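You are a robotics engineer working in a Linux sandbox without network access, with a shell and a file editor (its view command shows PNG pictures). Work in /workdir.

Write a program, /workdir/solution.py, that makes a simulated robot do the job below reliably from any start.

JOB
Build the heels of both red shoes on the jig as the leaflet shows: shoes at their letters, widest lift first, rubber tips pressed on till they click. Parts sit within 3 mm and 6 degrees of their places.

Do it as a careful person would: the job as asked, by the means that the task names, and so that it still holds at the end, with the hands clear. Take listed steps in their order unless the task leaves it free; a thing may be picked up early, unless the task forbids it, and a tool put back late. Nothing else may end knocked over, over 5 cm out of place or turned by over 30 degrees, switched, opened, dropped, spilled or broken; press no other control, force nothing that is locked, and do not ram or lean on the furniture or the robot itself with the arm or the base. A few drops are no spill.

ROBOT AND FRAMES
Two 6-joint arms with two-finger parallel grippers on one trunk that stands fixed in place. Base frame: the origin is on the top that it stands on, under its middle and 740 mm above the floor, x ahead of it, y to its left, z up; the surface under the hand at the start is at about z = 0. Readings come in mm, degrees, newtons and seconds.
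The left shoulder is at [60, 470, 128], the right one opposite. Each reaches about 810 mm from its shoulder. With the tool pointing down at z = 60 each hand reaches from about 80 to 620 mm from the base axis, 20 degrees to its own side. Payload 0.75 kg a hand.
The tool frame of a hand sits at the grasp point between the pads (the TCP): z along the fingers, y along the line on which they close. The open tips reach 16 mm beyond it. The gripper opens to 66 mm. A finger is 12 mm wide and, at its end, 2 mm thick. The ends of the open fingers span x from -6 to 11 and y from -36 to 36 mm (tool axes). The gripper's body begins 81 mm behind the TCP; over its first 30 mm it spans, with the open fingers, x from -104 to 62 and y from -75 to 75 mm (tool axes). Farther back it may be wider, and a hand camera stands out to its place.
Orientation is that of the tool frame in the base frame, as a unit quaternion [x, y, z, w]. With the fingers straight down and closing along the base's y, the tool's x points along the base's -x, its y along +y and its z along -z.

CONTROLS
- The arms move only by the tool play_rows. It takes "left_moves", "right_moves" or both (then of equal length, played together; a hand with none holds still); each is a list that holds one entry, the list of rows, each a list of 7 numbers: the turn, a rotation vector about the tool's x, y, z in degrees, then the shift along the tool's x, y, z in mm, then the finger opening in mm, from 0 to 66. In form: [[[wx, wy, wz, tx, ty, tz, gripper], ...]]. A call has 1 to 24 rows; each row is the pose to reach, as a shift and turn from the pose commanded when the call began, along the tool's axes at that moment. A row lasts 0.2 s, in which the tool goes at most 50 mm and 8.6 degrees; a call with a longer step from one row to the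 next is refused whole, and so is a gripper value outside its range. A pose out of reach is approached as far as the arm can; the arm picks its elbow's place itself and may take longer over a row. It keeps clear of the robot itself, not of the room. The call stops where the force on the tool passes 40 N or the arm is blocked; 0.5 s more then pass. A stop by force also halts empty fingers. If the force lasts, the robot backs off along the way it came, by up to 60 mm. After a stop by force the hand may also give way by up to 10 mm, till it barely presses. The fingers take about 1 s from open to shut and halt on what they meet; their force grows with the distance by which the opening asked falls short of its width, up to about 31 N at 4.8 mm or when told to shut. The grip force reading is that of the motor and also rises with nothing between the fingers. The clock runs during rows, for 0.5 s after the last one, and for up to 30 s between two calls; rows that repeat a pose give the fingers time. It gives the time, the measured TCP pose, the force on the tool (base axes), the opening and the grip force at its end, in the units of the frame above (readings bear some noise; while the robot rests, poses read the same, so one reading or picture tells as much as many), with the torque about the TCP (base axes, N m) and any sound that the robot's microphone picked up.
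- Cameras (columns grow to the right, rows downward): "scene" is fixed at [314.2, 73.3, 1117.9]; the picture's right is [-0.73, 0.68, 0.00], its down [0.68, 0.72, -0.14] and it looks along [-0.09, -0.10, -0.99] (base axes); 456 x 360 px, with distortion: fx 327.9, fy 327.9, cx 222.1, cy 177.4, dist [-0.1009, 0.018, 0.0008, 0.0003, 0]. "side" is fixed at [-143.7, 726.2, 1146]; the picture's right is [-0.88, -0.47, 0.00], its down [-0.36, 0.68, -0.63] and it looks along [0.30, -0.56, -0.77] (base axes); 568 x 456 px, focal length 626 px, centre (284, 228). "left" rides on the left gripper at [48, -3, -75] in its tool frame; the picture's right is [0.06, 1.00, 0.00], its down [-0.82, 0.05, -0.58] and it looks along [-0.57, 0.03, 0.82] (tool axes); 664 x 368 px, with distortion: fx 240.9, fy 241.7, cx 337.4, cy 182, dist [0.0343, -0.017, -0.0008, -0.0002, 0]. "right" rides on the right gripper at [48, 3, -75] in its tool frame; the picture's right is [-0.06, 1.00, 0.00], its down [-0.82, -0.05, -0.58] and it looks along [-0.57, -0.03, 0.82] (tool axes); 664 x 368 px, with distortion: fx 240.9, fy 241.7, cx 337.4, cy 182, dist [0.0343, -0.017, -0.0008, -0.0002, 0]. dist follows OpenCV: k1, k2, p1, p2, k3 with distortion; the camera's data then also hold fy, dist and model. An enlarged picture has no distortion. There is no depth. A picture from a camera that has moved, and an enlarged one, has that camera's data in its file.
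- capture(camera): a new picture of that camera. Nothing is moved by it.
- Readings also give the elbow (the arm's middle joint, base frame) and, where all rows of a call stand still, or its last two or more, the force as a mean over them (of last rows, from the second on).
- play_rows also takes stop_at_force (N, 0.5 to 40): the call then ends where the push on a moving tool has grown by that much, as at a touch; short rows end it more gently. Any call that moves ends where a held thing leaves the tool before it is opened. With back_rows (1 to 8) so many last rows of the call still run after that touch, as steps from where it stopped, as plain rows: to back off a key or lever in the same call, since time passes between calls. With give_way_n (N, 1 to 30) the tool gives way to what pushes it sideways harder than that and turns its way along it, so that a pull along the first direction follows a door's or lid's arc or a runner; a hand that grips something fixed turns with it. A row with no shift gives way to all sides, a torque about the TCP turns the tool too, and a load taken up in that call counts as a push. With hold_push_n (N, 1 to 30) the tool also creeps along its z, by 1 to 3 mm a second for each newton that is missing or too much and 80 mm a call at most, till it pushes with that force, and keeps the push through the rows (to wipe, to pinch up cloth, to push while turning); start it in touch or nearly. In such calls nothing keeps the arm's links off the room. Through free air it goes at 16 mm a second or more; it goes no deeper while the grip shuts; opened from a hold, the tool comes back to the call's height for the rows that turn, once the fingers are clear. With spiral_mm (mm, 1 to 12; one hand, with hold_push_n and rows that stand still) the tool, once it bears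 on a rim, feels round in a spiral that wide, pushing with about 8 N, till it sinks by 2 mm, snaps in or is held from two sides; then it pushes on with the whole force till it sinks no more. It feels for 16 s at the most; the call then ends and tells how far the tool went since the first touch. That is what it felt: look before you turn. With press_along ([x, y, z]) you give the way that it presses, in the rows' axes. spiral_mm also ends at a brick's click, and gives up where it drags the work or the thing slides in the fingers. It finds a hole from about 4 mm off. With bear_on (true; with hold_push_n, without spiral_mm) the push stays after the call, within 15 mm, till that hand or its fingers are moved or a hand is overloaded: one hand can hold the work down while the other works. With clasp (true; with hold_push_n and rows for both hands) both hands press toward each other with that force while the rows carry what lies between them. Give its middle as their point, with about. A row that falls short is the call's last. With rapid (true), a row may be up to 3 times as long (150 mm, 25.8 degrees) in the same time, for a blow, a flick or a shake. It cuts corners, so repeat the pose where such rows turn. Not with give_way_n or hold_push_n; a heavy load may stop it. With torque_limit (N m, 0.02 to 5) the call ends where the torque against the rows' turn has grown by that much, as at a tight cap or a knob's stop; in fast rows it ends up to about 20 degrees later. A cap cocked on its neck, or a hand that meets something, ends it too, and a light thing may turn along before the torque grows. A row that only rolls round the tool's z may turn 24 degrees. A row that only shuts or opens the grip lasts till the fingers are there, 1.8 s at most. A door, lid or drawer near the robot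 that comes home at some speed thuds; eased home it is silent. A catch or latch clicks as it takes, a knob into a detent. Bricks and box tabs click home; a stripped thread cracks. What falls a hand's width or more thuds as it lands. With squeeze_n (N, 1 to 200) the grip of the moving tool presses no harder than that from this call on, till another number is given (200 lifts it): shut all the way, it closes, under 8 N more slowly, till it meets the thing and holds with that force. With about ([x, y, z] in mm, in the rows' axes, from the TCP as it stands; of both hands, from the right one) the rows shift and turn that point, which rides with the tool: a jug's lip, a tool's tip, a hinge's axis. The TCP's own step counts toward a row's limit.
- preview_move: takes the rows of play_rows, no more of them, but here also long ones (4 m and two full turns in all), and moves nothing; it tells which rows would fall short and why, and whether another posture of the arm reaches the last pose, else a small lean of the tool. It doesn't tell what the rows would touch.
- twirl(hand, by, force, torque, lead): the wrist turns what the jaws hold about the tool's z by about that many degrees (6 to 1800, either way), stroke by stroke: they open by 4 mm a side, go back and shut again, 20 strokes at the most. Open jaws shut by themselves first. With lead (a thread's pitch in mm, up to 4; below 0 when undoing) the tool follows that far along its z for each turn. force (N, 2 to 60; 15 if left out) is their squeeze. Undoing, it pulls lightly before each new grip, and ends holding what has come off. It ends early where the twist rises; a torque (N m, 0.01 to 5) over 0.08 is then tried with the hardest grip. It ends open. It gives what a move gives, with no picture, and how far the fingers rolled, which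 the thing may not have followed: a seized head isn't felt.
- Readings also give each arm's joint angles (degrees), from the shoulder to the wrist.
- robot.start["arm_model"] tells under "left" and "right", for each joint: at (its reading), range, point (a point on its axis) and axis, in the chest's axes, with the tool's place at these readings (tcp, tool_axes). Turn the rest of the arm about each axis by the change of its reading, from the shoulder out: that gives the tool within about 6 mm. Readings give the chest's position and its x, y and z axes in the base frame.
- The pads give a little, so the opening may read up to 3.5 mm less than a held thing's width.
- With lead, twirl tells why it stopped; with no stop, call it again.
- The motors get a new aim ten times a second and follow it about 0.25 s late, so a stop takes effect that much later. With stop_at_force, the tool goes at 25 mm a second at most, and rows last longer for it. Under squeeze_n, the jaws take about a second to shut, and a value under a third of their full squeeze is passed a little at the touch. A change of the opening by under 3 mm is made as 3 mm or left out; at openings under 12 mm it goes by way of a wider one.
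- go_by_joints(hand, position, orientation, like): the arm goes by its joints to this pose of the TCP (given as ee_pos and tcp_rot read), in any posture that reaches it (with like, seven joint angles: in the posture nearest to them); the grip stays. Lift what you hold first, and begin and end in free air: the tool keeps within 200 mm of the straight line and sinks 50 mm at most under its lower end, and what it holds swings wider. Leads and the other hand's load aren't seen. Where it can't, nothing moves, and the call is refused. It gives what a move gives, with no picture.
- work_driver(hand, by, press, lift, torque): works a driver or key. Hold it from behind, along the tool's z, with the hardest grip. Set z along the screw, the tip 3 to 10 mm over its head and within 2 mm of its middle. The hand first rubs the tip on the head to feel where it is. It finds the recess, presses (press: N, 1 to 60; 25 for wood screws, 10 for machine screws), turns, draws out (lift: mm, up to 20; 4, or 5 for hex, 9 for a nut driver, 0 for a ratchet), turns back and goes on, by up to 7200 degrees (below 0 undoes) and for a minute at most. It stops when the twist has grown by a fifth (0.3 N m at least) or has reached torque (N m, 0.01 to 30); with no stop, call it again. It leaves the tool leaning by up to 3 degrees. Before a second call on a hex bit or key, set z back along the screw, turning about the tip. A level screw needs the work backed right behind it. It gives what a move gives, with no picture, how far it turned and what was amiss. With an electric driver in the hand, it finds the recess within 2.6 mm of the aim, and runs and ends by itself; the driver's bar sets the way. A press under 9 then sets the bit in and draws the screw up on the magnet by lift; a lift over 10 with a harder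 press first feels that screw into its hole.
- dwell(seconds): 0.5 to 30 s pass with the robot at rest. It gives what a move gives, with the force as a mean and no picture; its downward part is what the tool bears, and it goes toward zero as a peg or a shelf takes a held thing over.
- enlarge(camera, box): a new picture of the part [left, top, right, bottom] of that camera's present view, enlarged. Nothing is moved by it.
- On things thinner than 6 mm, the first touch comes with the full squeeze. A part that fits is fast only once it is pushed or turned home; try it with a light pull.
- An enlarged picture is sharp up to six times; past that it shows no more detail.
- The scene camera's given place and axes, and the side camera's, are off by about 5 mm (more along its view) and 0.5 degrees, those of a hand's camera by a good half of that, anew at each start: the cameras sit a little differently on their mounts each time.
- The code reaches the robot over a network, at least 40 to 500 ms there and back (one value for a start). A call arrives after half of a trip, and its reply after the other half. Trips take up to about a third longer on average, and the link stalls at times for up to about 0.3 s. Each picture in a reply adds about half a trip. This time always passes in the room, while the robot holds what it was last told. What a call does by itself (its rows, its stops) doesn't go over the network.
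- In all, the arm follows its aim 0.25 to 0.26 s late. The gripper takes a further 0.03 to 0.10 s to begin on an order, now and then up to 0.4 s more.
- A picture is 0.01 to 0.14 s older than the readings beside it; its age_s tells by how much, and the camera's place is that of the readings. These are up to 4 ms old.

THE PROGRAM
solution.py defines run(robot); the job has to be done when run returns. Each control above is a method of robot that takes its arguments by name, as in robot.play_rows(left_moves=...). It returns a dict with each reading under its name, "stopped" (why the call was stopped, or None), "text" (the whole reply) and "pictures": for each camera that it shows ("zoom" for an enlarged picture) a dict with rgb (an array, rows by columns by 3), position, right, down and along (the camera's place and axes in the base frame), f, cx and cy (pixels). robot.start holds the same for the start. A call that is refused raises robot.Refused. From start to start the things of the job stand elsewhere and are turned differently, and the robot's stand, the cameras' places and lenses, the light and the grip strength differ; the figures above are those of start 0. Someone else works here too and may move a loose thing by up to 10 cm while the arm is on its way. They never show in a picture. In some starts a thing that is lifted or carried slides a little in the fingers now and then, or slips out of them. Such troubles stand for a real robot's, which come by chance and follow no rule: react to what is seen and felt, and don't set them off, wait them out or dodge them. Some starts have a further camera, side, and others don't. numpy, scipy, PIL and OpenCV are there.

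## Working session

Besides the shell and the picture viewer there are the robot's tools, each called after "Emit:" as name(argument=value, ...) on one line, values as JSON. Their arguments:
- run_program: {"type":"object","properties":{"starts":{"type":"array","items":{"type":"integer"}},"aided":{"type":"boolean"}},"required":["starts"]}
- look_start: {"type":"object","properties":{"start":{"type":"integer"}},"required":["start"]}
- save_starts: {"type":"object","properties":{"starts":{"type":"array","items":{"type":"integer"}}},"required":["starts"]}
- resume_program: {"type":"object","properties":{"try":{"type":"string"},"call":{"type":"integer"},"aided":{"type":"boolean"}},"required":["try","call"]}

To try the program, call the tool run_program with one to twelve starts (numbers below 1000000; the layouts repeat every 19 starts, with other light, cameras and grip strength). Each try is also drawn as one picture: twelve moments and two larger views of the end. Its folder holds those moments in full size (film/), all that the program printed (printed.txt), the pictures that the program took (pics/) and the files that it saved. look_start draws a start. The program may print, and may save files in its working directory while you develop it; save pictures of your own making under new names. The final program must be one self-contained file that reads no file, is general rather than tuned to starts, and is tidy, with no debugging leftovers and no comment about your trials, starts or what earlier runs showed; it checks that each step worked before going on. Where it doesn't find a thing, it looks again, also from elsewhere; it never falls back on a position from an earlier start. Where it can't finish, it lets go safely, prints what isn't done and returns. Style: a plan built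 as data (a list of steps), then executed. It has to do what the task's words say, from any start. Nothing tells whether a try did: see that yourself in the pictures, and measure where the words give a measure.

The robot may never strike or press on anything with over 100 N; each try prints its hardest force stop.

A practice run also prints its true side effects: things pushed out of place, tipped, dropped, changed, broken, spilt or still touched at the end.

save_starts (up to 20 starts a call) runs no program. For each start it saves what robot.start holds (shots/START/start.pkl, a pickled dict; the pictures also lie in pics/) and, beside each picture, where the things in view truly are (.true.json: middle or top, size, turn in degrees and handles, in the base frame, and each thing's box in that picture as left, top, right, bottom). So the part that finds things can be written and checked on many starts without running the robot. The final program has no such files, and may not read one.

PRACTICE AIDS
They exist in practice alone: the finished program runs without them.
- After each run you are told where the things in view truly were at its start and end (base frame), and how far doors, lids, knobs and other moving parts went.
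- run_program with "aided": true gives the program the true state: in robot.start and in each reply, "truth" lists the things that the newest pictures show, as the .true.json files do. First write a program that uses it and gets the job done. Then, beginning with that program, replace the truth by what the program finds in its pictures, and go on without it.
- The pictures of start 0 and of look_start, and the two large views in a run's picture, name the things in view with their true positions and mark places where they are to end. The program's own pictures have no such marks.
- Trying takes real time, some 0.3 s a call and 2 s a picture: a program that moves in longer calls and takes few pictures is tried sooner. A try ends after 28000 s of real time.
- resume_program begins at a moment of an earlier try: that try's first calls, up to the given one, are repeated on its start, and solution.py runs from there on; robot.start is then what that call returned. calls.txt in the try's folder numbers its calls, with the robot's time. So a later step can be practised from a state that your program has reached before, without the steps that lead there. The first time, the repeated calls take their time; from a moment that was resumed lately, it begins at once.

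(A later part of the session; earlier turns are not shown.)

```bash
cd /workdir && cat src/a_geometry.py src/b_shapes.py
```

```text
"""Builds the heels of both red shoes on the heeling jig.

Each hand works on the shoe and the parts of its own side. The hand cameras fit outline models of
the things to every picture, and one Kalman filter turns these fits into the poses of the things and
the errors of the arms. The job itself is the list PLAN at the end of the file.

Lengths are in mm, angles in degrees. A pose is a 4 x 4 matrix; a twist is a turn and a shift.
"""
from collections import namedtuple
from functools import cached_property

import cv2
import numpy as np
from numpy.linalg import inv, norm
from scipy.spatial import ConvexHull
from scipy.spatial.transform import Rotation

DEG = np.pi / 180
UP = np.array([0.0, 0.0, 1.0])
SIDES = {"right": -1, "left": 1}


class Setback(Exception):
    """A step did not work out."""


# ---------------------------------------------------------------- geometry

def compose(rotation, shift):
    result = np.eye(4)
    result[:3, :3], result[:3, 3] = rotation, shift
    return result


def pose(x=0.0, y=0.0, z=0.0, yaw=0.0, pitch=0.0, roll=0.0):
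    return compose(Rotation.from_euler("ZYX", [yaw, pitch, roll], degrees=True).as_matrix(), [x, y, z])


def hand_pose(x, y, z, lean=0.0, yaw=0.0):
    """The tool pointing down, its fingers leaning ahead by lean."""
    return pose(x, y, z, yaw, 180 - lean)


def raised(frame, height):
    return pose(z=height) @ frame


def backed(frame, distance):
    return frame @ pose(z=-distance)


def heading(frame):
    return np.arctan2(frame[1, 0], frame[0, 0]) / DEG


def levelled(frame):
    return pose(*frame[:3, 3], yaw=heading(frame))


def tilt(frame):
    return np.arccos(np.clip(frame[2, 2], -1, 1)) / DEG


def turn_of(frame):
    return Rotation.from_matrix(frame[:3, :3]).as_rotvec(degrees=True)


def turned(frames, vectors):
    return vectors @ np.swapaxes(frames[..., :3, :3], -1, -2)


def placed(frames, points):
    return turned(frames, points) + frames[..., None, :3, 3]


def unit(vectors):
    return vectors / (norm(vectors, axis=-1, keepdims=True) + 1e-12)


def skew(vectors):
    return np.cross(np.eye(3), vectors[..., None, :])


def screw_terms(turns):
    """The rotation for these turns, and the matrix that takes a twist's shift to the pose's."""
    cross = skew(turns * DEG)
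    square = cross @ cross
    angle = np.maximum(norm(turns, axis=-1) * DEG, 1e-4)[..., None, None]
    sine, versine = np.sin(angle) / angle, (1 - np.cos(angle)) / angle ** 2
    return (np.eye(3) + sine * cross + versine * square,
            np.eye(3) + versine * cross + (1 - sine) / angle ** 2 * square)


def exp(twists):
    rotation, sweep = screw_terms(twists[..., :3])
    result = np.zeros(twists.shape[:-1] + (4, 4))
    result[..., :3, :3], result[..., :3, 3:], result[..., 3, 3] = rotation, sweep @ twists[..., 3:, None], 1
    return result


def log(frame):
    turn = turn_of(frame)
    return np.r_[turn, np.linalg.solve(screw_terms(turn)[1], frame[:3, 3])]


def adjoint(frame):
    """Takes twists from the frame's axes to those of its parent."""
    result = np.zeros((6, 6))
    result[:3, :3] = result[3:, 3:] = frame[:3, :3]
    result[3:, :3] = DEG * skew(frame[:3, 3]) @ frame[:3, :3]
    return result


def offset(frame, goal, way=UP):
    """How far a pose is from its goal: across the given way, along it, and in degrees."""
    shift = frame[:3, 3] - goal[:3, 3]
    return norm(np.cross(shift, way)), shift @ way, norm(turn_of(inv(frame) @ goal))


def stages(length):
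    """Fractions of a way of this many steps, setting off and arriving gently."""
    steps = np.arange(int(np.ceil(length)) + 2)
    speeds = np.minimum(np.minimum(steps, steps[::-1]) * 0.35 + 0.35, 1)
    return np.cumsum(speeds) / speeds.sum()


def between(start, end, pace):
    """Poses on the straight way from start to end, at most pace apart."""
    turn, shift = turn_of(inv(start) @ end), end[:3, 3] - start[:3, 3]
    return [compose(start[:3, :3] @ Rotation.from_rotvec(turn * part, degrees=True).as_matrix(),
                    start[:3, 3] + shift * part) for part in stages(max(norm(shift) / pace, norm(turn) / 6))]


# ---------------------------------------------------------------- what the things look like

# Colours as log(red / green), log(green / blue) and brightness.
COLOURS = {"steel": (0.01, 0.0, 95), "wood": (0.10, 0.23, 210), "tan": (0.19, 0.30, 190),
           "red": (1.35, -0.05, 130), "brown": (0.38, 0.25, 110), "cream": (0.06, 0.14, 215),
           "orange": (0.50, 0.62, 175), "grey": (0.04, 0.01, 150), "black": (-0.05, -0.02, 42)}

# The parts from the bottom up: colour, how far the top face reaches to the back and to the side of
# the middle between its two holes, and by how much the bottom face is larger.
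PARTS = {"brown lift": ("brown", 28.8, 26.5, 1.03), "cream lift": ("cream", 27.2, 24.75, 1.03),
         "orange lift": ("orange", 25.55, 22.95, 1.035), "grey lift": ("grey", 23.95, 21.15, 1.035),
         "rubber tip": ("black", 22.7, 20.05, 1.0)}
TIP = "rubber tip"
HALF_HEEL = np.array([[-1, -0.912, -0.807, -0.605, -0.308, 0.088, 0.88], [0.311, 0.54, 0.68, 0.828, 0.938, 1, 0.972]])
# Where the ribs of a tip's tread lie, and their half lengths.
RIBS = {-14: 11, -7: 15, 0: 16, 7: 16, 14: 16}
LAYER = 7.0
PIN_X, PIN_HEIGHT = 10.0, 32.5

# The left sole, from the heel seat between the pins: x, its two borders in y, and its height.
SOLE = np.array([
    [-29.8, 8.75, -8.75, 0], [-27.6, 14.5, -14.5, 0], [-24.0, 19.4, -19.5, 0], [-18.8, 22.9, -23.0, 0],
    [-11.8, 25.4, -25.5, 0], [-3.8, 27.3, -27.5, 0], [4.2, 27.8, -28.0, 0], [14.2, 27.5, -27.7, 0],
    [24.2, 26.8, -27.7, 0], [34.2, 25.6, -28.2, 0.5], [44.2, 24.6, -29.3, 2.7], [54.2, 23.7, -30.4, 6.6],
    [64.2, 23.0, -30.7, 12.0], [74.2, 24.4, -31.7, 17.1], [84.2, 28.0, -34.2, 22.7], [94.2, 32.0, -36.5, 27.8],
    [104.2, 35.7, -38.0, 31.5], [114.2, 39.3, -39.7, 33.7], [124.2, 41.3, -40.0, 34.2], [134.2, 41.5, -38.7, 34.2],
    [146.2, 41.1, -36.7, 34.2], [158.2, 39.9, -34.2, 34.2], [170.2, 37.6, -30.4, 34.2], [182.2, 34.6, -26.1, 34.2],
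    [190.2, 32.2, -22.9, 34.2], [196.8, 24.4, -15.2, 34.2]])
SOLE_THICKNESS = 3.5
# Along the shoe: the far side of the last, and where the red upper ends.
CREST = ([-30, -20, -8, 40, 70, 85, 100, 115, 150, 185, 197], [-20, -70, -80, -78, -61, -45, -27, -14, -3, 5, 15])
TOPLINE = ([-30, 0, 40, 60, 95, 115, 197], [-55, -58, -47, -37, -12, -8, 15])
SHOE_MIDDLE = pose(70, 0, -15)
SEAT_ON_JIG, SEAT_ON_BOARD = (-84.0, 52.0, 112.0), (-83.0, -87.4, 96.0)

# Borders of the letters as (up, right) in letter heights, with the paint on their left.
LETTERS = {
    "left": [[(0, 0), (0, 0.76), (0.15, 0.76), (0.15, 0.2), (1, 0.2), (1, 0), (0, 0)]],
    "right": [[(0.73, 0.85), (0.88, 0.79), (1, 0.59), (1, 0), (0, 0), (0, 0.2), (0.385, 0.2), (0.385, 0.455),
               (0, 0.69), (0, 0.925), (0.38, 0.635)],
              [(0.535, 0.53), (0.535, 0.2), (0.83, 0.2), (0.83, 0.53)]],
}


def outline(x, left, right, z):
    """A closed outline, counter-clockwise from above, from the two borders of a face."""
    x, left, right, z = np.broadcast_arrays(x, left, right, z)
    return np.r_[np.c_[x, right, z], np.c_[x, left, z][::-1]].astype(float)


def circle(x, y, z, radius, corners=12):
    angles = (np.arange(corners) + 0.5) * 2 * np.pi / corners
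    return np.c_[x + radius * np.cos(angles), y + radius * np.sin(angles), np.full(corners, z)]


class Shape:
    """Samples of a thing's edges and colours, and the convex solids with which it hides others.

    An edge shows where just one of the two faces that meet in it is turned to the camera. A top
    rim also shows as a crease where the wall under it looks wide enough. A plain shape is of one
    colour, which lies on the left of its edges.
    """

    def __init__(self, spacing, plain=False):
        self.spacing, self.plain = spacing, plain
        self.samples, self.solids, self.patches = [], [], []

    def edge(self, start, end, face, other_face, painted=False, wall=0.0, spacing=None):
        length = norm(end - start)
        count = max(1, round(length / (spacing or self.spacing)))
        for part in (np.arange(count) + 0.5) / count:
            self.samples.append(np.r_[start + (end - start) * part, unit(end - start), face, other_face,
                                      painted, wall, length / count])

    def prism(self, top, bottom, rims=True, corners=False, solid=True):
        ahead = np.roll(top, -1, axis=0) - top
        walls = unit(np.cross(ahead, top - bottom))
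        for i in range(len(top)):
            j = (i + 1) % len(top)
            if rims:
                lid = unit(np.cross([ahead[i, 0], 0, ahead[i, 2]], [0, ahead[i, 0], 0]) + 1e-6 * UP)
                self.edge(top[i], top[j], lid, walls[i], wall=norm(top[i] - bottom[i]))
                self.edge(bottom[i], bottom[j], -lid, walls[i])
            if corners:
                self.edge(top[i], bottom[i], walls[i - 1], walls[i])
        if solid:
            self.solid(np.r_[top, bottom])

    def paint(self, border, spacing):
        """The border of a dark mark on a level face; the mark lies on its left."""
        for start, end in zip(border, border[1:]):
            self.edge(start, end, UP, -UP, painted=True, spacing=spacing)

    def letter(self, side, x, y, z, height):
        for border in LETTERS[side]:
            self.paint(np.array([(x + up * height, y - right * height, z) for up, right in border]), height / 5)

    def solid(self, points):
        self.solids.append(np.unique(ConvexHull(points).equations.round(3), axis=0))

    def patch(self, colour, points, facing=UP, weight=1.0):
        """Points that have this colour, or with a negative weight points that lack it."""
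        self.patches.append((colour, points, np.broadcast_to(facing, points.shape), weight / len(points)))

    def finished(self):
        table = np.array(self.samples)
        self.points, self.along, self.face, self.other_face = np.split(table[:, :12], 4, axis=1)
        self.painted, self.wall, self.length = table[:, 12] > 0, table[:, 13], table[:, 14]
        return self


def plate_shape(half_x, half_y, top, bevel, colour):
    shape = Shape(spacing=9)
    shape.prism(outline([-half_x, half_x], half_y, -half_y, top),
                outline([bevel - half_x, half_x - bevel], half_y - bevel, bevel - half_y, 0))
    ring = circle(0, 0, 0, 1, 24)
    ring *= [half_x, half_y, 0] / abs(ring).max(axis=1, keepdims=True)
    shape.patch(colour, np.r_[ring * 0.9, ring[::3] * 0.5] + top * UP)
    shape.patch(colour, ring * 1.12, weight=-0.6)
    return shape


def jig_shape():
    top = 9.5
    shape = plate_shape(120, 99.8, top, 1.1, "steel")
    for sign in SIDES.values():
        x, y = SEAT_ON_JIG[0] + PIN_X, sign * SEAT_ON_JIG[1]
        shape.prism(circle(x, y, 31.5, 11), circle(x, y, top, 11), corners=True)
        shape.prism(circle(x, y, 51, 4), circle(x, y, 32, 4), rims=False, corners=True)
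        middle, half = sign * np.array([54.5, 54]), np.array([28.1, 23.5])
        rest = outline([68.7, 101.8], middle + half, middle - half, 116)
        shape.prism(rest, rest - 107 * UP, rims=False, corners=True)
    shape.letter("left", -15.5, 63.8, top, 32.4)
    shape.letter("left", -114.35, 59.9, top, 21)
    shape.letter("right", -15.15, -38.85, top, 31.7)
    shape.letter("right", -114.1, -43.5, top, 20.5)
    return shape.finished()


def board_shape(side):
    shape = plate_shape(125.2, 135.3, 7.8, 0.4, "wood")
    middle = SIDES[side] * SEAT_ON_BOARD[1]
    post = outline([66, 105], middle + 29, middle - 29, 102)
    shape.solid(np.r_[post, post - 94 * UP])
    peg = circle(SEAT_ON_BOARD[0] + PIN_X, middle, 34, 5)
    shape.solid(np.r_[peg, peg - 26 * UP])
    return shape.finished()


def shoe_shape(side):
    shape = Shape(spacing=5)
    x, left, right, z = SOLE.T
    if side == "right":
        left, right = -right, -left
    sole = outline(x, left, right, z)
    shape.prism(sole, sole - SOLE_THICKNESS * UP, solid=False)
    for pin in (-PIN_X, PIN_X):
        shape.prism(circle(pin, 0, PIN_HEIGHT - 3, 2.55), circle(pin, 0, 3, 2.55), rims=False, corners=True)
    shape.letter(side, 133.65, {"left": 11.25, "right": 8.5}[side], 34.2, 25.5)
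    crest, topline = (np.c_[sole[:, :2] * [1, width], np.interp(sole[:, 0], *line)]
                      for width, line in ((0.3, CREST), (0.8, TOPLINE)))
    for start, end in ((-30, 35), (34, 65), (64, 115), (114, 198)):
        piece = (sole[:, 0] > start) & (sole[:, 0] < end)
        shape.solid(np.r_[sole[piece], topline[piece], crest[piece]])
    shape.patch("tan", outline(x, left - 8, right + 8, z)[3::2])
    sideways = unit(sole * [0, 1, 0])
    for depth in (0.3, 0.8):
        shape.patch("red", (sole + depth * (topline - sole))[1::2], facing=sideways[1::2], weight=0.6)
    around = np.r_[sole[::3] + 12 * UP, crest[::3] * [1.08, 1, 1] - 8 * UP]
    shape.patch("red", around, facing=unit(around * [0, 1, 0]), weight=-0.6)
    return shape.finished()


def part_shape(name):
    shape = Shape(spacing=4, plain=True)
    colour, length, width, flare = PARTS[name]
    x, y = HALF_HEEL * [[length], [width]]
    top = outline(x, y, -y, LAYER)
    shape.prism(top, top * [flare, flare, 0])
    if name == TIP:
        for middle, half in RIBS.items():
            rib = outline([middle - 1.22, middle + 1.22], half, -half, LAYER + 0.3)
            shape.paint(rib[[0, 3, 2, 1, 0]], 10)
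    else:
        for hole in (-PIN_X, PIN_X):
            rim = circle(hole, 0, LAYER, 2.88, 10)
            for start, end in zip(rim, np.roll(rim, 1, axis=0)):
                shape.edge(start, end, UP, -UP)
    shape.patch(colour, top * [0.75, 0.75, 1])
    shape.patch(colour, top * [1.35, 1.35, 0.5], weight=-0.5)
    return shape.finished()


def finger_lines(sign, opening):
    """The line along a finger that borders it in its camera's picture: outer side, tip, inner side."""
    line = np.array([[12.25, 11.56, -5], [8.2, 0.98, 17], [8.2, 0, 16.7], [-1.9, -0.1, 16.7], [-17.06, 4.1, -25]])
    return (line + [0, opening / 2, 0]) * [1, sign, 1]


def hand_points():
    """Points that fill the open gripper, from blocks given as (x, y, z) of two corners of each end."""
    blocks = [((-3, 33, 16), (9, 36, 16), (-34, 35, -50), (30, 64, -50)),
              ((-34, 35, -50), (30, 64, -50), (-30, 40, -73), (30, 64, -73)),
              ((-30, 0, -73), (30, 78, -73), (-30, 0, -98), (30, 78, -98)),
              ((40, 0, -72), (62, 15, -72), (40, 0, -90), (62, 15, -90)),
              ((-112, 0, -95), (-40, 25, -95), (-112, 0, -135), (-40, 25, -135)),
              ((-40, 0, -110), (40, 40, -110), (-45, 0, -240), (45, 45, -240))]
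    points = []
    for near, far, back_near, back_far in np.array(blocks, float):
        pitch = 8 - near[2] / 20
        for part in np.linspace(0, 1, int((near[2] - back_near[2]) / pitch) + 2):
            low, high = near + part * (back_near - near), far + part * (back_far - far)
            points += [(x, y, low[2]) for x in np.linspace(low[0], high[0], int((high[0] - low[0]) / pitch) + 2)
                       for y in np.linspace(low[1], high[1], int((high[1] - low[1]) / pitch) + 2)]
    return np.r_[points, np.multiply(points, [1, -1, 1])]


def finger_shape(opening):
    shape = Shape(spacing=2.5)
    for sign in (1, -1):
        line = finger_lines(sign, opening)
        for i in (0, 2, 3):
            shape.edge(line[i], line[i + 1], -UP, UP)
    return shape.finished()
```

```bash
cd /workdir && cat src/c_belief.py src/d_vision.py
```

```text
# ---------------------------------------------------------------- what is known, and how well

def spread(tip, yaw, across, height):
    """Standard deviations of a pose's six errors."""
    return np.array([tip, tip, yaw, across, across, height], float)


class Belief:
    """One Gaussian over the errors of all poses and joint offsets, six numbers for each."""

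    def __init__(self):
        self.blocks, self.cov = [], np.zeros((0, 0))

    def add(self, block, deviations):
        block.belief, block.at = self, slice(len(self.cov), len(self.cov) + 6)
        self.blocks.append(block)
        self.cov = np.pad(self.cov, (0, 6))
        self.loosen(block, deviations)
        return block

    def loosen(self, block, deviations, keep=1.0, about=None):
        """Makes a block less certain; about is the pose, in its frame, in whose axes it may have moved."""
        root = np.diag(deviations) if about is None else adjoint(about) * deviations
        self.cov[block.at] *= keep
        self.cov[:, block.at] *= keep
        self.cov[block.at, block.at] += root @ root.T

    def absorb(self, relation, measured, information, pull):
        """Takes in a fitted pose; relation() gives that pose as believed, with its Jacobian."""
        before = [block.value for block in self.blocks]
        change = np.zeros(len(self.cov))
        for _ in range(6):
            believed, jacobian = relation()
            miss = log(believed @ inv(measured)) - jacobian @ change
            if np.any(change) and norm(miss + jacobian @ change - expected) < 0.02:
                break
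            cross = self.cov @ jacobian.T
            gain = cross @ inv(np.eye(6) + information @ jacobian @ cross)
            change = gain @ (pull - information @ miss)
            expected = miss + jacobian @ change
            for block, value in zip(self.blocks, before):
                block.value = block.moved(value, change[block.at])
        self.cov -= gain @ information @ cross.T
        self.cov = (self.cov + self.cov.T) / 2


class Offsets:
    """By how much an arm's joints stand off their readings."""

    def __init__(self):
        self.value = np.zeros(6)

    @staticmethod
    def moved(value, change):
        return value + change


class Frame:
    """An uncertain pose, given in its parent's frame, or in the room's if it has none."""

    def __init__(self, value, parent=None):
        self.value, self.parent = value, parent

    @staticmethod
    def moved(value, change):
        return value @ exp(change)

    def state(self):
        """The pose in the room, and the Jacobian of its twist over the belief's errors."""
        base, jacobian = self.parent.state() if self.parent else (np.eye(4), np.zeros((6, len(self.belief.cov))))
        own = base @ self.value
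        jacobian[:, self.at] += adjoint(own)
        return own, jacobian

    @property
    def pose(self):
        return self.parent.pose @ self.value if self.parent else self.value

    def seen_from(self, other):
        (own, jacobian), (base, base_jacobian) = self.state(), other.state()
        return inv(base) @ own, adjoint(inv(base)) @ (jacobian - base_jacobian)

    def hand_to(self, parent):
        """Lets the frame ride on another parent from now on."""
        own, jacobian = self.seen_from(parent) if parent else self.state()
        mix = np.eye(len(self.belief.cov))
        mix[self.at] = adjoint(inv(own)) @ jacobian
        self.belief.cov = mix @ self.belief.cov @ mix.T
        self.value, self.parent = own, parent


class Thing(Frame):
    """Something that can be seen; its place is where it belongs, as another thing and a pose on that."""

    def __init__(self, name, shape, parent=None, landmark=False):
        super().__init__(np.eye(4), parent)
        self.name, self.shape, self.landmark, self.found = name, shape, landmark, False
        self.middle, self.place = np.eye(4), None

    @property
    def pivot(self):
        """The pose about which the thing moves by chance: the tool's if it is held, else its middle."""
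        return inv(self.value) if isinstance(self.parent, Arm) else self.middle

    def loosen(self, deviations, keep=1.0):
        self.belief.loosen(self, deviations, keep, self.pivot)

    def suppose(self, value, deviations, parent=None):
        """Forgets where the thing was and starts from a guess."""
        self.value, self.parent = value, parent
        self.loosen(deviations, keep=0)


# ---------------------------------------------------------------- seeing

Fit = namedtuple("Fit", "pose information pull support count surprise colour")
STILL = np.zeros(6)


def sample(image, places):
    places = places.astype(np.float32)
    return cv2.remap(image, places[..., 0], places[..., 1], cv2.INTER_LINEAR, borderMode=cv2.BORDER_REPLICATE)


class Picture:
    """A hand camera's picture, with the part that the fingers hide masked out."""

    BINS = 8

    def __init__(self, data, camera, fingers, opening):
        self.camera = camera
        self.rgb = cv2.GaussianBlur(data["rgb"].astype(np.float32), (0, 0), 0.7)
        self.focal = np.array([data["f"], data.get("fy", data["f"])])
        self.centre = np.array([data["cx"], data["cy"]]) - 0.5
        self.distortion = data.get("dist", np.zeros(5))
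        self.height, self.width = self.rgb.shape[:2]
        self.whole = np.pad(np.ones((self.height - 8, self.width - 8), np.uint8), 4)
        self.free = self.whole.copy()
        to_camera = inv(camera.pose) @ fingers.pose
        for sign, border in ((-1, -2000), (1, 2000)):
            outer, *tip, inner = self.project(placed(to_camera, finger_lines(sign, opening)))
            shoulder = tip[0] + (outer - tip[0]) * 1.8
            foot = tip[-1] + (inner - tip[-1]) * 4
            corners = np.int32([(border, shoulder[1] - 40), shoulder, *tip, foot, (border, foot[1])])
            cv2.fillPoly(self.free, [corners], 0)
        self.free = cv2.erode(self.free, np.ones((9, 9), np.uint8))
        self.likeness = {}

    def project(self, points):
        """Pixels of points given in the camera's axes."""
        depth = np.maximum(points[..., 2], 1e-3)
        x, y = points[..., 0] / depth, points[..., 1] / depth
        k1, k2, p1, p2, k3 = self.distortion
        r2 = np.minimum(x * x + y * y, 3.0)
        gain = 1 + r2 * (k1 + r2 * (k2 + r2 * k3))
        return np.stack([x * gain + 2 * p1 * x * y + p2 * (r2 + 2 * x * x),
                         y * gain + 2 * p2 * x * y + p1 * (r2 + 2 * y * y)], axis=-1) * self.focal + self.centre

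    def cells(self, pixels):
        """Rows and columns of pixels; those outside fall on the masked border."""
        return (np.clip(pixels[..., 1] + 0.5, 0, self.height - 1).astype(int),
                np.clip(pixels[..., 0] + 0.5, 0, self.width - 1).astype(int))

    @cached_property
    def gradient(self):
        """The gradient of the channel that changes most, relative to the brightness."""
        level = self.rgb.mean(axis=2, keepdims=True) + 40
        dx, dy = (cv2.Sobel(self.rgb, -1, *order, scale=1 / 8) / level for order in ((1, 0), (0, 1)))
        channel = (dx * dx + dy * dy).argmax(axis=2)[..., None]
        return tuple(np.take_along_axis(part, channel, 2)[..., 0] for part in (dx, dy))

    @cached_property
    def faint(self):
        """The weakest gradient that stands out from the grain."""
        return max(0.012, 2.2 * np.median(np.hypot(*self.gradient)[self.free > 0]))

    @cached_property
    def edge_distance(self):
        """For each direction, how far each pixel is from an edge that runs that way."""
        dx, dy = self.gradient
        scale = 100 / self.faint
        edges = cv2.Canny(*(np.int16(np.clip(part * scale, -9000, 9000)) for part in (dx, dy)), 110, 220, L2gradient=True)
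        direction = np.arctan2(dy, dx) / np.pi * self.BINS
        return np.array([cv2.distanceTransform(
            np.uint8(~((edges > 0) & (abs((direction - k + self.BINS / 2) % self.BINS - self.BINS / 2) < 0.9))),
            cv2.DIST_L2, 3) for k in range(self.BINS)])

    def colour(self, name):
        """How much each pixel is like the named colour, from 0 to 1."""
        if name not in self.likeness:
            logs = np.log(cv2.GaussianBlur(self.rgb, (0, 0), 1.2) + 8)
            warm, yellow, level = COLOURS[name]
            leeway = 0.075 + 0.17 * np.hypot(warm, yellow)
            miss = (((logs[..., 0] - logs[..., 1] - warm) ** 2 + (logs[..., 1] - logs[..., 2] - yellow) ** 2) / leeway ** 2
                    + ((logs.max(axis=2) - np.log(level + 8)) / 0.5) ** 2)
            self.likeness[name] = 1 / (1 + (miss / 3.5) ** 2)
        return self.likeness[name]

    def edges(self, shape, frames, chosen=slice(None)):
        """The shape's edge samples: places before the camera, pixels, normals and whether they face it."""
        points, along = placed(frames, shape.points[chosen]), turned(frames, shape.along[chosen])
        eye = -np.einsum("...ji,...j->...i", frames[..., :3, :3], frames[..., :3, 3])
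        sight = eye[..., None, :] - shape.points[chosen]
        sight /= (sight * sight).sum(axis=-1, keepdims=True) ** 0.5
        one, other = ((sight * faces[chosen]).sum(axis=-1) for faces in (shape.face, shape.other_face))
        crease = (one > 0) & (other * shape.wall[chosen] * self.focal[0] > 2.2 * points[..., 2])
        facing = np.where(shape.painted[chosen], one > 0.2, (one * other < 0) | crease)
        run = along[..., :2] * points[..., 2:] - points[..., :2] * along[..., 2:]
        return points, self.project(points), unit(run[..., ::-1] * [-1, 1]), facing & (points[..., 2] > 20)

    def tint(self, shape, frame):
        """The colour that a plain shape shows at this pose, as logarithms."""
        if shape.plain:
            pixels = self.project(placed(frame, shape.patches[0][1]))
            shown = self.free[self.cells(pixels)] > 0
            if shown.any():
                return np.median(np.log(self.rgb[self.cells(pixels[shown])] + 8), axis=0)
        return None

    def nearest_edges(self, pixels, normals, painted, reach, tint):
        """How far along each normal the best edge lies, and how strong it is."""
        steps = np.arange(-np.ceil(reach) - 2, np.ceil(reach) + 2.1, 0.5)
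        line = pixels[:, None] + steps[:, None] * normals[:, None]
        aside = (normals[:, ::-1] * [1, -1])[:, None]
        profile = sum(sample(self.rgb, line + k * aside) for k in (-1, 0, 1)) / 3
        slope = profile[:, 4:-2] - profile[:, 2:-4]
        strength = np.where(painted[:, None], np.maximum(slope.mean(axis=2), 0), np.sqrt((slope ** 2).mean(axis=2)))
        before, here, after = strength[:, :-2], strength[:, 1:-1], strength[:, 2:]
        contrast = here / (profile[:, 4:-4].mean(axis=2) + 40) * ((here >= before) & (here > after))
        if tint is not None:
            inside = np.log(profile[:, :-8] + 8) - tint
            contrast *= np.hypot(inside.std(axis=2) / 0.16, (inside.mean(axis=2) + 0.12) / 0.7) < 1
        best = (np.sqrt(contrast) * np.exp(-0.5 * (steps[4:-4] / (0.7 * reach)) ** 2)).argmax(axis=1)
        before, here, after, contrast = (part[np.arange(len(best)), best] for part in (before, here, after, contrast))
        return steps[4:-4][best] + np.clip(0.25 * (before - after) / (before + after - 2 * here - 1e-9), -.3, .3), contrast

    def leverage(self, points, normals):
        """How the edges move along their normals with a twist in the camera's axes."""
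        slope = np.c_[normals, -(normals * points[:, :2]).sum(axis=1) / points[:, 2]] * self.focal[0] / points[:, 2:]
        return np.c_[np.cross(points, slope) * DEG, slope]

    def colour_score(self, shape, frames):
        total = 0
        for name, points, facing, weight in shape.patches:
            seen = placed(frames, points)
            cells = self.cells(self.project(seen))
            shown = self.free[cells] * ((turned(frames, facing) * seen).sum(axis=-1) < 0)
            total = total + weight * ((self.colour(name)[cells] - 0.4) * shown).sum(axis=-1)
        return total

    def score(self, shape, frames, slack, mask):
        """How well the shape matches at each of these poses, give or take slack pixels."""
        chosen = slice(None, None, 1 + len(shape.points) // (130 if slack > 3 else 260))
        _, pixels, normals, facing = self.edges(shape, frames, chosen)
        cells = self.cells(pixels)
        direction = np.rint(np.arctan2(normals[..., 1], normals[..., 0]) / np.pi * self.BINS).astype(int) % self.BINS
        match = np.maximum(1 - self.edge_distance[(direction, *cells)] / (2 * slack), 0)
        edges = ((match - 0.25) * facing * mask[cells]).sum(axis=-1) / (facing.sum(axis=-1) + 1)
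        return edges + 0.6 * self.colour_score(shape, frames)


def hidden(points, eye, solids):
    """Which points lie in or behind one of these convex solids, seen from the eye."""
    result = np.zeros(len(points), bool)
    for planes in solids:
        outside = points @ planes[:, :3].T + planes[:, 3]
        gap = outside.max(axis=1, keepdims=True)
        margin = np.clip(gap - 1, -1.5, 1.5)
        start, end = eye @ planes[:, :3].T + planes[:, 3] - margin, outside - margin
        crossing = start / (start - end + 1e-9)
        enter = np.where(start > end, crossing, 0).max(axis=1)
        leave = np.where(start < end, crossing, 1).min(axis=1)
        result |= (enter < leave) | (gap[:, 0] < -1.5)
    return result


class Sighting:
    """The attempt to see one thing in one picture, supposing that it may have moved by some leeway."""

    def __init__(self, picture, thing, others, leeway=STILL):
        self.picture, self.thing, self.shape, self.leeway = picture, thing, thing.shape, leeway
        self.mask = picture.free if self.shape.solids else picture.whole
        self.blockers = [(inv(other.pose) @ picture.camera.pose, other.shape.solids)
                         for other in others if other is not thing and other.found]
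        self.expected, jacobian = self.relation()
        root = adjoint(self.expected @ thing.pivot) * leeway
        self.cov = jacobian @ thing.belief.cov @ jacobian.T + root @ root.T + 1e-6 * np.eye(6)

    def relation(self):
        return self.thing.seen_from(self.picture.camera)

    def visible(self, frame):
        points, pixels, _, facing = self.picture.edges(self.shape, frame)
        shown = np.flatnonzero(facing & (self.mask[self.picture.cells(pixels)] > 0))
        for to_other, solids in [(inv(frame), self.shape.solids)] + self.blockers:
            shown = shown[~hidden(placed(to_other, points[shown]), to_other[:3, 3], solids)]
        return shown

    def doubt(self, shown):
        """By how many pixels these edges may lie off their expected places, and their leverage."""
        points, _, normals, _ = self.picture.edges(self.shape, self.expected, shown)
        leverage = self.picture.leverage(points, normals)
        return np.sqrt(np.percentile((leverage @ self.cov * leverage).sum(axis=1), 85)), leverage

    def search(self, random, doubt, leverage):
        """The best matching pose among those that the belief allows, by a narrowing random search."""
        stiffness, prior = leverage.T @ leverage / len(leverage), inv(self.cov)
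        slack = np.clip(doubt / 3, 2, 12)
        twists = random.multivariate_normal(np.zeros(6), 1.5 * self.cov, int(np.clip(60 * doubt ** 1.3, 400, 6000)))
        for _ in range(4 + int(2 * np.log2(slack))):
            scores = (self.picture.score(self.shape, exp(twists) @ self.expected, slack, self.mask)
                      - 0.004 * (twists @ prior * twists).sum(axis=1))
            best = twists[np.argsort(-scores)[:30]]
            step = inv(prior + stiffness * (2.5 / slack) ** 2)
            twists = np.r_[best, np.repeat(best, 12, axis=0) + random.multivariate_normal(np.zeros(6), step, 360)]
            slack = max(1.5, slack * 0.72)
        return exp(best[0]) @ self.expected

    def fit(self, frame, reach):
        """Draws the shape's edges onto those of the picture, from this pose on."""
        picture, prior = self.picture, inv(self.cov)
        for round_ in range(7):
            if round_ in (0, 3):
                shown, tint = self.visible(frame), picture.tint(self.shape, frame)
            if len(shown) < 6:
                return None
            points, pixels, normals, _ = picture.edges(self.shape, frame, shown)
            scale = picture.focal[0] / points[:, 2]
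            offsets, contrast = picture.nearest_edges(pixels, normals, self.shape.painted[shown], reach, tint)
            variance = 0.3 ** 2 + (0.15 * scale) ** 2 + (0.6 * picture.faint / (contrast + 1e-6)) ** 2
            share = np.minimum(self.shape.length[shown] * scale / 10, 1) * (contrast > 0.7 * picture.faint)
            leverage, step = picture.leverage(points, normals), np.zeros(6)
            strayed = log(frame @ inv(self.expected))
            for _ in range(3):
                left = offsets - leverage @ step
                weights = share / variance / (1 + left ** 2 / (2 * variance + (reach - 1.5) ** 2 / 4))
                information = leverage.T @ (leverage * weights[:, None])
                step = np.linalg.solve(information + prior, leverage.T @ (weights * offsets) - prior @ strayed)
            frame, reach = exp(step) @ frame, max(1.5, reach * 0.7)
        left, strayed = offsets - leverage @ step, strayed + step
        agree = (abs(left) < 0.7 + 0.25 * scale) & (contrast > picture.faint)
        return Fit(frame, information, leverage.T @ (weights * left), agree.mean(), len(shown),
                   strayed @ prior @ strayed, picture.colour_score(self.shape, frame))

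    def attempt(self, random, wanted):
        """The thing's fit, or None if too little of it is in view to judge."""
        shown = self.visible(self.expected)
        if len(shown) < 12:
            return None
        doubt, leverage = self.doubt(shown)
        if doubt > 2.5 and not wanted and len(shown) < 45:
            return None
        fit = self.fit(self.expected, np.clip(2.5 * doubt, 2, 6)) if doubt < 4 or self.thing.found else None
        if doubt > 1.5 and not (fit and fit.support > 0.85):
            other = self.fit(self.search(random, doubt, leverage), 3)
            fit = max(filter(None, (fit, other)), key=merit, default=None)
        return fit

    def accept(self, fit):
        noise = np.diag(np.square(spread(0.04, 0.04, 0.1, 0.1)))
        damping = inv(np.eye(6) + fit.information @ noise)
        self.thing.loosen(self.leeway)
        self.thing.belief.absorb(self.relation, fit.pose, damping @ fit.information, damping @ fit.pull)
        self.thing.found = True


def merit(fit):
    return fit.support * fit.count / (fit.count + 10) + 0.3 * fit.colour - 0.003 * fit.surprise


def credible(fit):
    return fit is not None and fit.support > 0.5 + 2 / fit.count and fit.surprise < 45
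```

```bash
cd /workdir && cat dbg.py off.py st.sh tr.sh
```

```text
# ================= development appendix
import pickle as _pk, time as _time, traceback as _tb
np.set_printoptions(precision=1, suppress=True, linewidth=200)
_D = dict(log=[], n=-1, img=None, job=None, out=None, t0=_time.process_time(), draw=True, stop=None, dir='.')
def _say(*a):
    print(*a, file=_D['out'], flush=True)
def _p(T):
    return '%s ypr%s' % (T[:3, 3], Rotation.from_matrix(T[:3, :3]).as_euler('ZYX', degrees=True))
class _Rec:
    def __init__(s, r):
        s._r = r; s.start = r.start; s.Refused = r.Refused
    def __getattr__(s, k):
        def f(**kw):
            r = getattr(s._r, k)(**kw); _D['log'].append((k, kw, r)); return r
        return f
def _flush():
    if _D['img'] is not None and _D['draw']: cv2.imwrite(_D['dir'] + '/v%03d.jpg' % _D['n'], _D['img'][:, :, ::-1], [1, 88])
    _D['img'] = None
def _wrap(cls, name):
    def deco(g):
        f = getattr(cls, name); setattr(cls, name, lambda *a, **k: g(f, *a, **k))
    return deco
@_wrap(Arm, 'photograph')
def _(f, s):
    _flush(); p = f(s); _D['n'] += 1; p.n = _D['n']
    raw = _D['log'][-1][2]['pictures'][s.side]['rgb']
    im = cv2.resize(raw, None, fx=2, fy=2, interpolation=cv2.INTER_CUBIC)
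    for c in cv2.findContours(cv2.resize(p.free, None, fx=2, fy=2), cv2.RETR_LIST, cv2.CHAIN_APPROX_SIMPLE)[0]: cv2.polylines(im, [c], True, (90, 90, 255), 1)
    _D['img'] = im; _say('PIC', _D['n'], s.side, 'call', len(_D['log']), 'tool', _p(s.pose @ pose(pitch=180)), 'cpu %.0f' % (_time.process_time() - _D['t0'])); return p
def _draw(s, fit, ok):
    shown = s.visible(fit.pose)
    if not len(shown): return
    pts, px, nn, _ = s.picture.edges(s.shape, fit.pose, shown); off, con = s.picture.nearest_edges(px, nn, s.shape.painted[shown], 1.5, s.picture.tint(s.shape, fit.pose))
    good = (abs(off) < .7 + .25 * 241 / pts[:, 2]) & (con > s.picture.faint)
    if ok: _D.setdefault('res', []).append((s.thing.name, s.picture.n, fit.pose, shown, off, con))
    for u, g in zip(px, good): cv2.circle(_D['img'], tuple(np.int32((u * 2 + .5) * 16)), 18, ((0, 255, 255) if g else (255, 0, 255)) if ok else (255, 255, 0), -1, cv2.LINE_AA, 4)
@_wrap(Sighting, 'attempt')
def _(f, s, rnd, wanted):
    fit = f(s, rnd, wanted); s.wanted = wanted
    if fit is None:
        if wanted: _say('   ', s.thing.name, 'no fit')
    elif not credible(fit):
        _say('    -', s.thing.name, 'n%d sup%.2f sur%.0f col%.2f' % (fit.count, fit.support, fit.surprise, fit.colour))
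        if s.thing.found or s.thing.name[-4:] in ('shoe', 'oard', 'jig'): _draw(s, fit, False)
    return fit
@_wrap(Sighting, 'accept')
def _(f, s, fit):
    old = s.thing.value; f(s, fit); _draw(s, fit, True); t = s.thing
    if getattr(s, 'wanted', True) and 'fingers' not in t.name or fit.surprise > 15 or fit.support < .7:
        v = t.value if not isinstance(t.parent, Arm) else pose(pitch=180) @ t.value
        _say('    +', t.name, 'n%d sup%.2f sur%.0f col%.2f' % (fit.count, fit.support, fit.surprise, fit.colour) + ' WIDE%.0f' % s.leeway[1] * bool(s.leeway[1] > 1), 'in', getattr(t.parent, 'name', 'hand' if t.parent else 'room'), _p(v), 'sd', np.sqrt(np.diag(t.belief.cov)[t.at]))
@_wrap(Arm, 'play')
def _(f, s, aims, **o):
  try: return f(s, aims, **o)
  finally:
    y = s.reply
    _say('  play', s.side, len(aims), o or '', 't%.0f' % y['clock'], _p(s.pose @ pose(pitch=180)), 'trail', s.reading[:3, 3] - s.aim[:3, 3], 'F', s.force, 'w', s.width, y['stopped'] or '', *[f'{k}={v}' for k, v in y.items() if 'sound' in k or 'hear' in k])
def _tell(name):
    @_wrap(Job, name)
    def _(f, s, *a, **k):
        r = f(s, *a, **k); _say(' ==', name, r); return r
_tell('hunt')
@_wrap(Setback, '__init__')
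def _(f, s, t):
    f(s, t); _say('SETBACK', t, 'call', len(_D['log'])); _D.setdefault('sb', []).append(t[:70])
@_wrap(Job, 'choose_grasp')
def _(f, s, *a):
    r = f(s, *a); _say(' == grasp', _p(r @ pose(pitch=180))); return r
@_wrap(Arm, 'advance')
def _(f, s, goal, *a, **k):
    r = f(s, goal, *a, **k); _say(' == advance %.1f' % r, 'miss', (s.pose - goal)[:3, 3]); return r
def _named(j):
    N = {t.name: t for t in j.things}
    for d, a in j.arms.items(): N.update({d + ' ' + k: getattr(a, k) for k in ('stand', 'bias', 'flex', 'camera', 'fingers')}); N[d] = a
    return N
def _snap(j):
    I = {id(v): k for k, v in _named(j).items()}; ix = lambda o: None if o is None else I[id(o)]; B = j.belief.blocks
    return dict(cov=j.belief.cov.astype(np.float32), names=[ix(b) for b in B], blocks=[(b.value.copy(), ix(getattr(b, 'parent', None)), getattr(b, 'found', None)) for b in B],
                arms={d: (a.angles.copy(), a.reading.copy(), a.remainder.copy(), a.width, ix(a.load)) for d, a in j.arms.items()})
def _restore(j, S):
    N = _named(j); N[None] = None; names = S.get('names')
    if not names:
        LR = ('left', 'right'); names = [d + ' ' + k for d in LR for k in ('stand', 'bias', 'flex', 'camera', 'fingers')] + ['jig'] + [d + ' ' + k for k in ('board', 'shoe') for d in LR] + [d + ' ' + k for d in LR for k in PARTS]
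        N.update({i: N[k] for i, k in enumerate(names + list(LR))}); S = dict(S, arms=dict(zip(LR, S['arms'])))
    at = np.concatenate([np.arange(N[k].at.start, N[k].at.stop) for k in names]); j.belief.cov = np.eye(len(j.belief.cov)); j.belief.cov[np.ix_(at, at)] = S['cov']
    for k, (v, p, f) in zip(names, S['blocks']):
        b = N[k]; b.value = v.copy()
        if isinstance(b, Frame): b.parent = N[p]
        if f is not None: b.found = f
    for d, (q, r, m, w, l) in S['arms'].items(): a = N[d]; a.angles, a.reading, a.remainder, a.width, a.load = q, r, m, w, N[l]
@_wrap(Job, 'look')
def _(f, s, arm, *w, **k):
    a = _snap(s); n = _D['n'] + 1
    try: return f(s, arm, *w, **k)
    finally: _D.setdefault('snaps', {})[n] = (arm.side, [t.name for t in w], a, _snap(s))
@_wrap(Scene, '__init__')
def _(f, s, r):
    f(s, r); _D['job'] = s
def _step(st):
    def g(*a):
        if _D['stop'] and _D['stop'] in st.text: raise KeyboardInterrupt
        _say('STEP', st.text, 'call', len(_D['log'])); return st.action(*a)
    return st._replace(action=g)
PLAN = [_step(s) for s in PLAN]
_run = run
def run(robot):
    _D['out'] = open(_D['dir'] + '/trace.txt', 'w')
    try: _run(_Rec(robot))
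    except KeyboardInterrupt: pass
    except Exception: _say(_tb.format_exc()); print(_tb.format_exc()[-600:])
    _flush()
    for a in _D['job'].arms.values(): _say(a.side, 'bias', a.bias.value, 'mount', log(inv(a.lens) @ a.camera.value), 'fingers', log(a.fingers.value), 'stand', log(a.stand.value), 'lag', a.lag, 'slack', a.slack)
    if _D['dir'] == '.': _pk.dump(dict(start=robot.start, log=_D['log'], res=_D.get('res'), snaps=_D.get('snaps')), open('rec.pkl', 'wb'))
"offline access to recorded looks:  O=Off('012'); j=O.at(n) (before look n) / O.at(n,True) (after); O.picture(n)"
import glob,pickle,sys,os,io,types,numpy as np,cv2
src=''.join(open(f).read() for f in sorted(glob.glob('/workdir/src/*.py')))+'\n\n'+open('/workdir/dbg.py').read()
M=types.ModuleType('prog'); sys.modules['prog']=M; exec(compile(src,'/workdir/tmp/prog.py','exec'),M.__dict__); open('/workdir/tmp/prog.py','w').write(src)
M._D.update(out=sys.stdout,dir='/workdir/tmp/off'); os.makedirs('/workdir/tmp/off',exist_ok=True)
def quiet(on=True): M._D['out']=open(os.devnull,'w') if on else sys.stdout
class Off:
    Refused=RuntimeError
    def __init__(s,run):
        s.dir=glob.glob(f'/workdir/runs/{run}*')[0]; R=pickle.load(open(s.dir+'/rec.pkl','rb')); s.R=R; s.start=R['start']; s.snaps=R.get('snaps') or {}
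        s.caps=[(k,kw,r) for k,kw,r in R['log'] if k=='capture']; s.job=M.Job(s)
    def capture(s,camera):
        M._D['log'].append(s.caps[s.n]); M._D['log'][:]=M._D['log'][-1:]; return s.caps[s.n][2]
    def at(s,n,after=False):
        M._flush(); s.n=n; M._D['n']=n-1; side,w,a,b=s.snaps[n]; M._restore(s.job,b if after else a); s.arm=s.job.arms[side]; s.T={t.name:t for t in s.job.things}; s.wanted=[s.T[x] for x in w]; return s.job
    def picture(s,n):
        s.at(n,True); s.job.picture=M.Picture(s.caps[n][2]['pictures'][s.arm.side],s.arm.camera,s.arm.fingers,s.arm.width); s.job.picture.n=n
        M._D['img']=cv2.resize(s.rgb(n),None,fx=2,fy=2,interpolation=cv2.INTER_CUBIC); M._D['n']=n; return s.job.picture
    def rgb(s,n): k,kw,r=s.caps[n]; return r['pictures'][kw['camera']]['rgb']
    def truth(s,n): return s.caps[n][2].get('truth')
#!/bin/bash
# st.sh RUN : steps and setbacks, compact
for f in /workdir/runs/$1*/trace.txt; do echo "## $f"; grep -E '^(STEP|SETBACK|Traceback|  File|[A-Za-z]*Error)' $f | sed 's/STEP //; s/ the / /g; s/ shoe on jig//; s/ on \(left\|right\) shoe/ \1/; s/ call /@/; s/SETBACK/!!/; s/put //' | cut -c1-110 | tr '\n' ';'; echo; done
#!/bin/bash
# tr.sh RUN from-pattern [nlines]
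f=$(ls /workdir/runs/$1*/trace.txt); sed -n "/$2/,\$p" $f | head -${3:-80} | sed 's/  */ /g; s/\[ /[/g; s/ \]/]/g' | cut -c1-190
```

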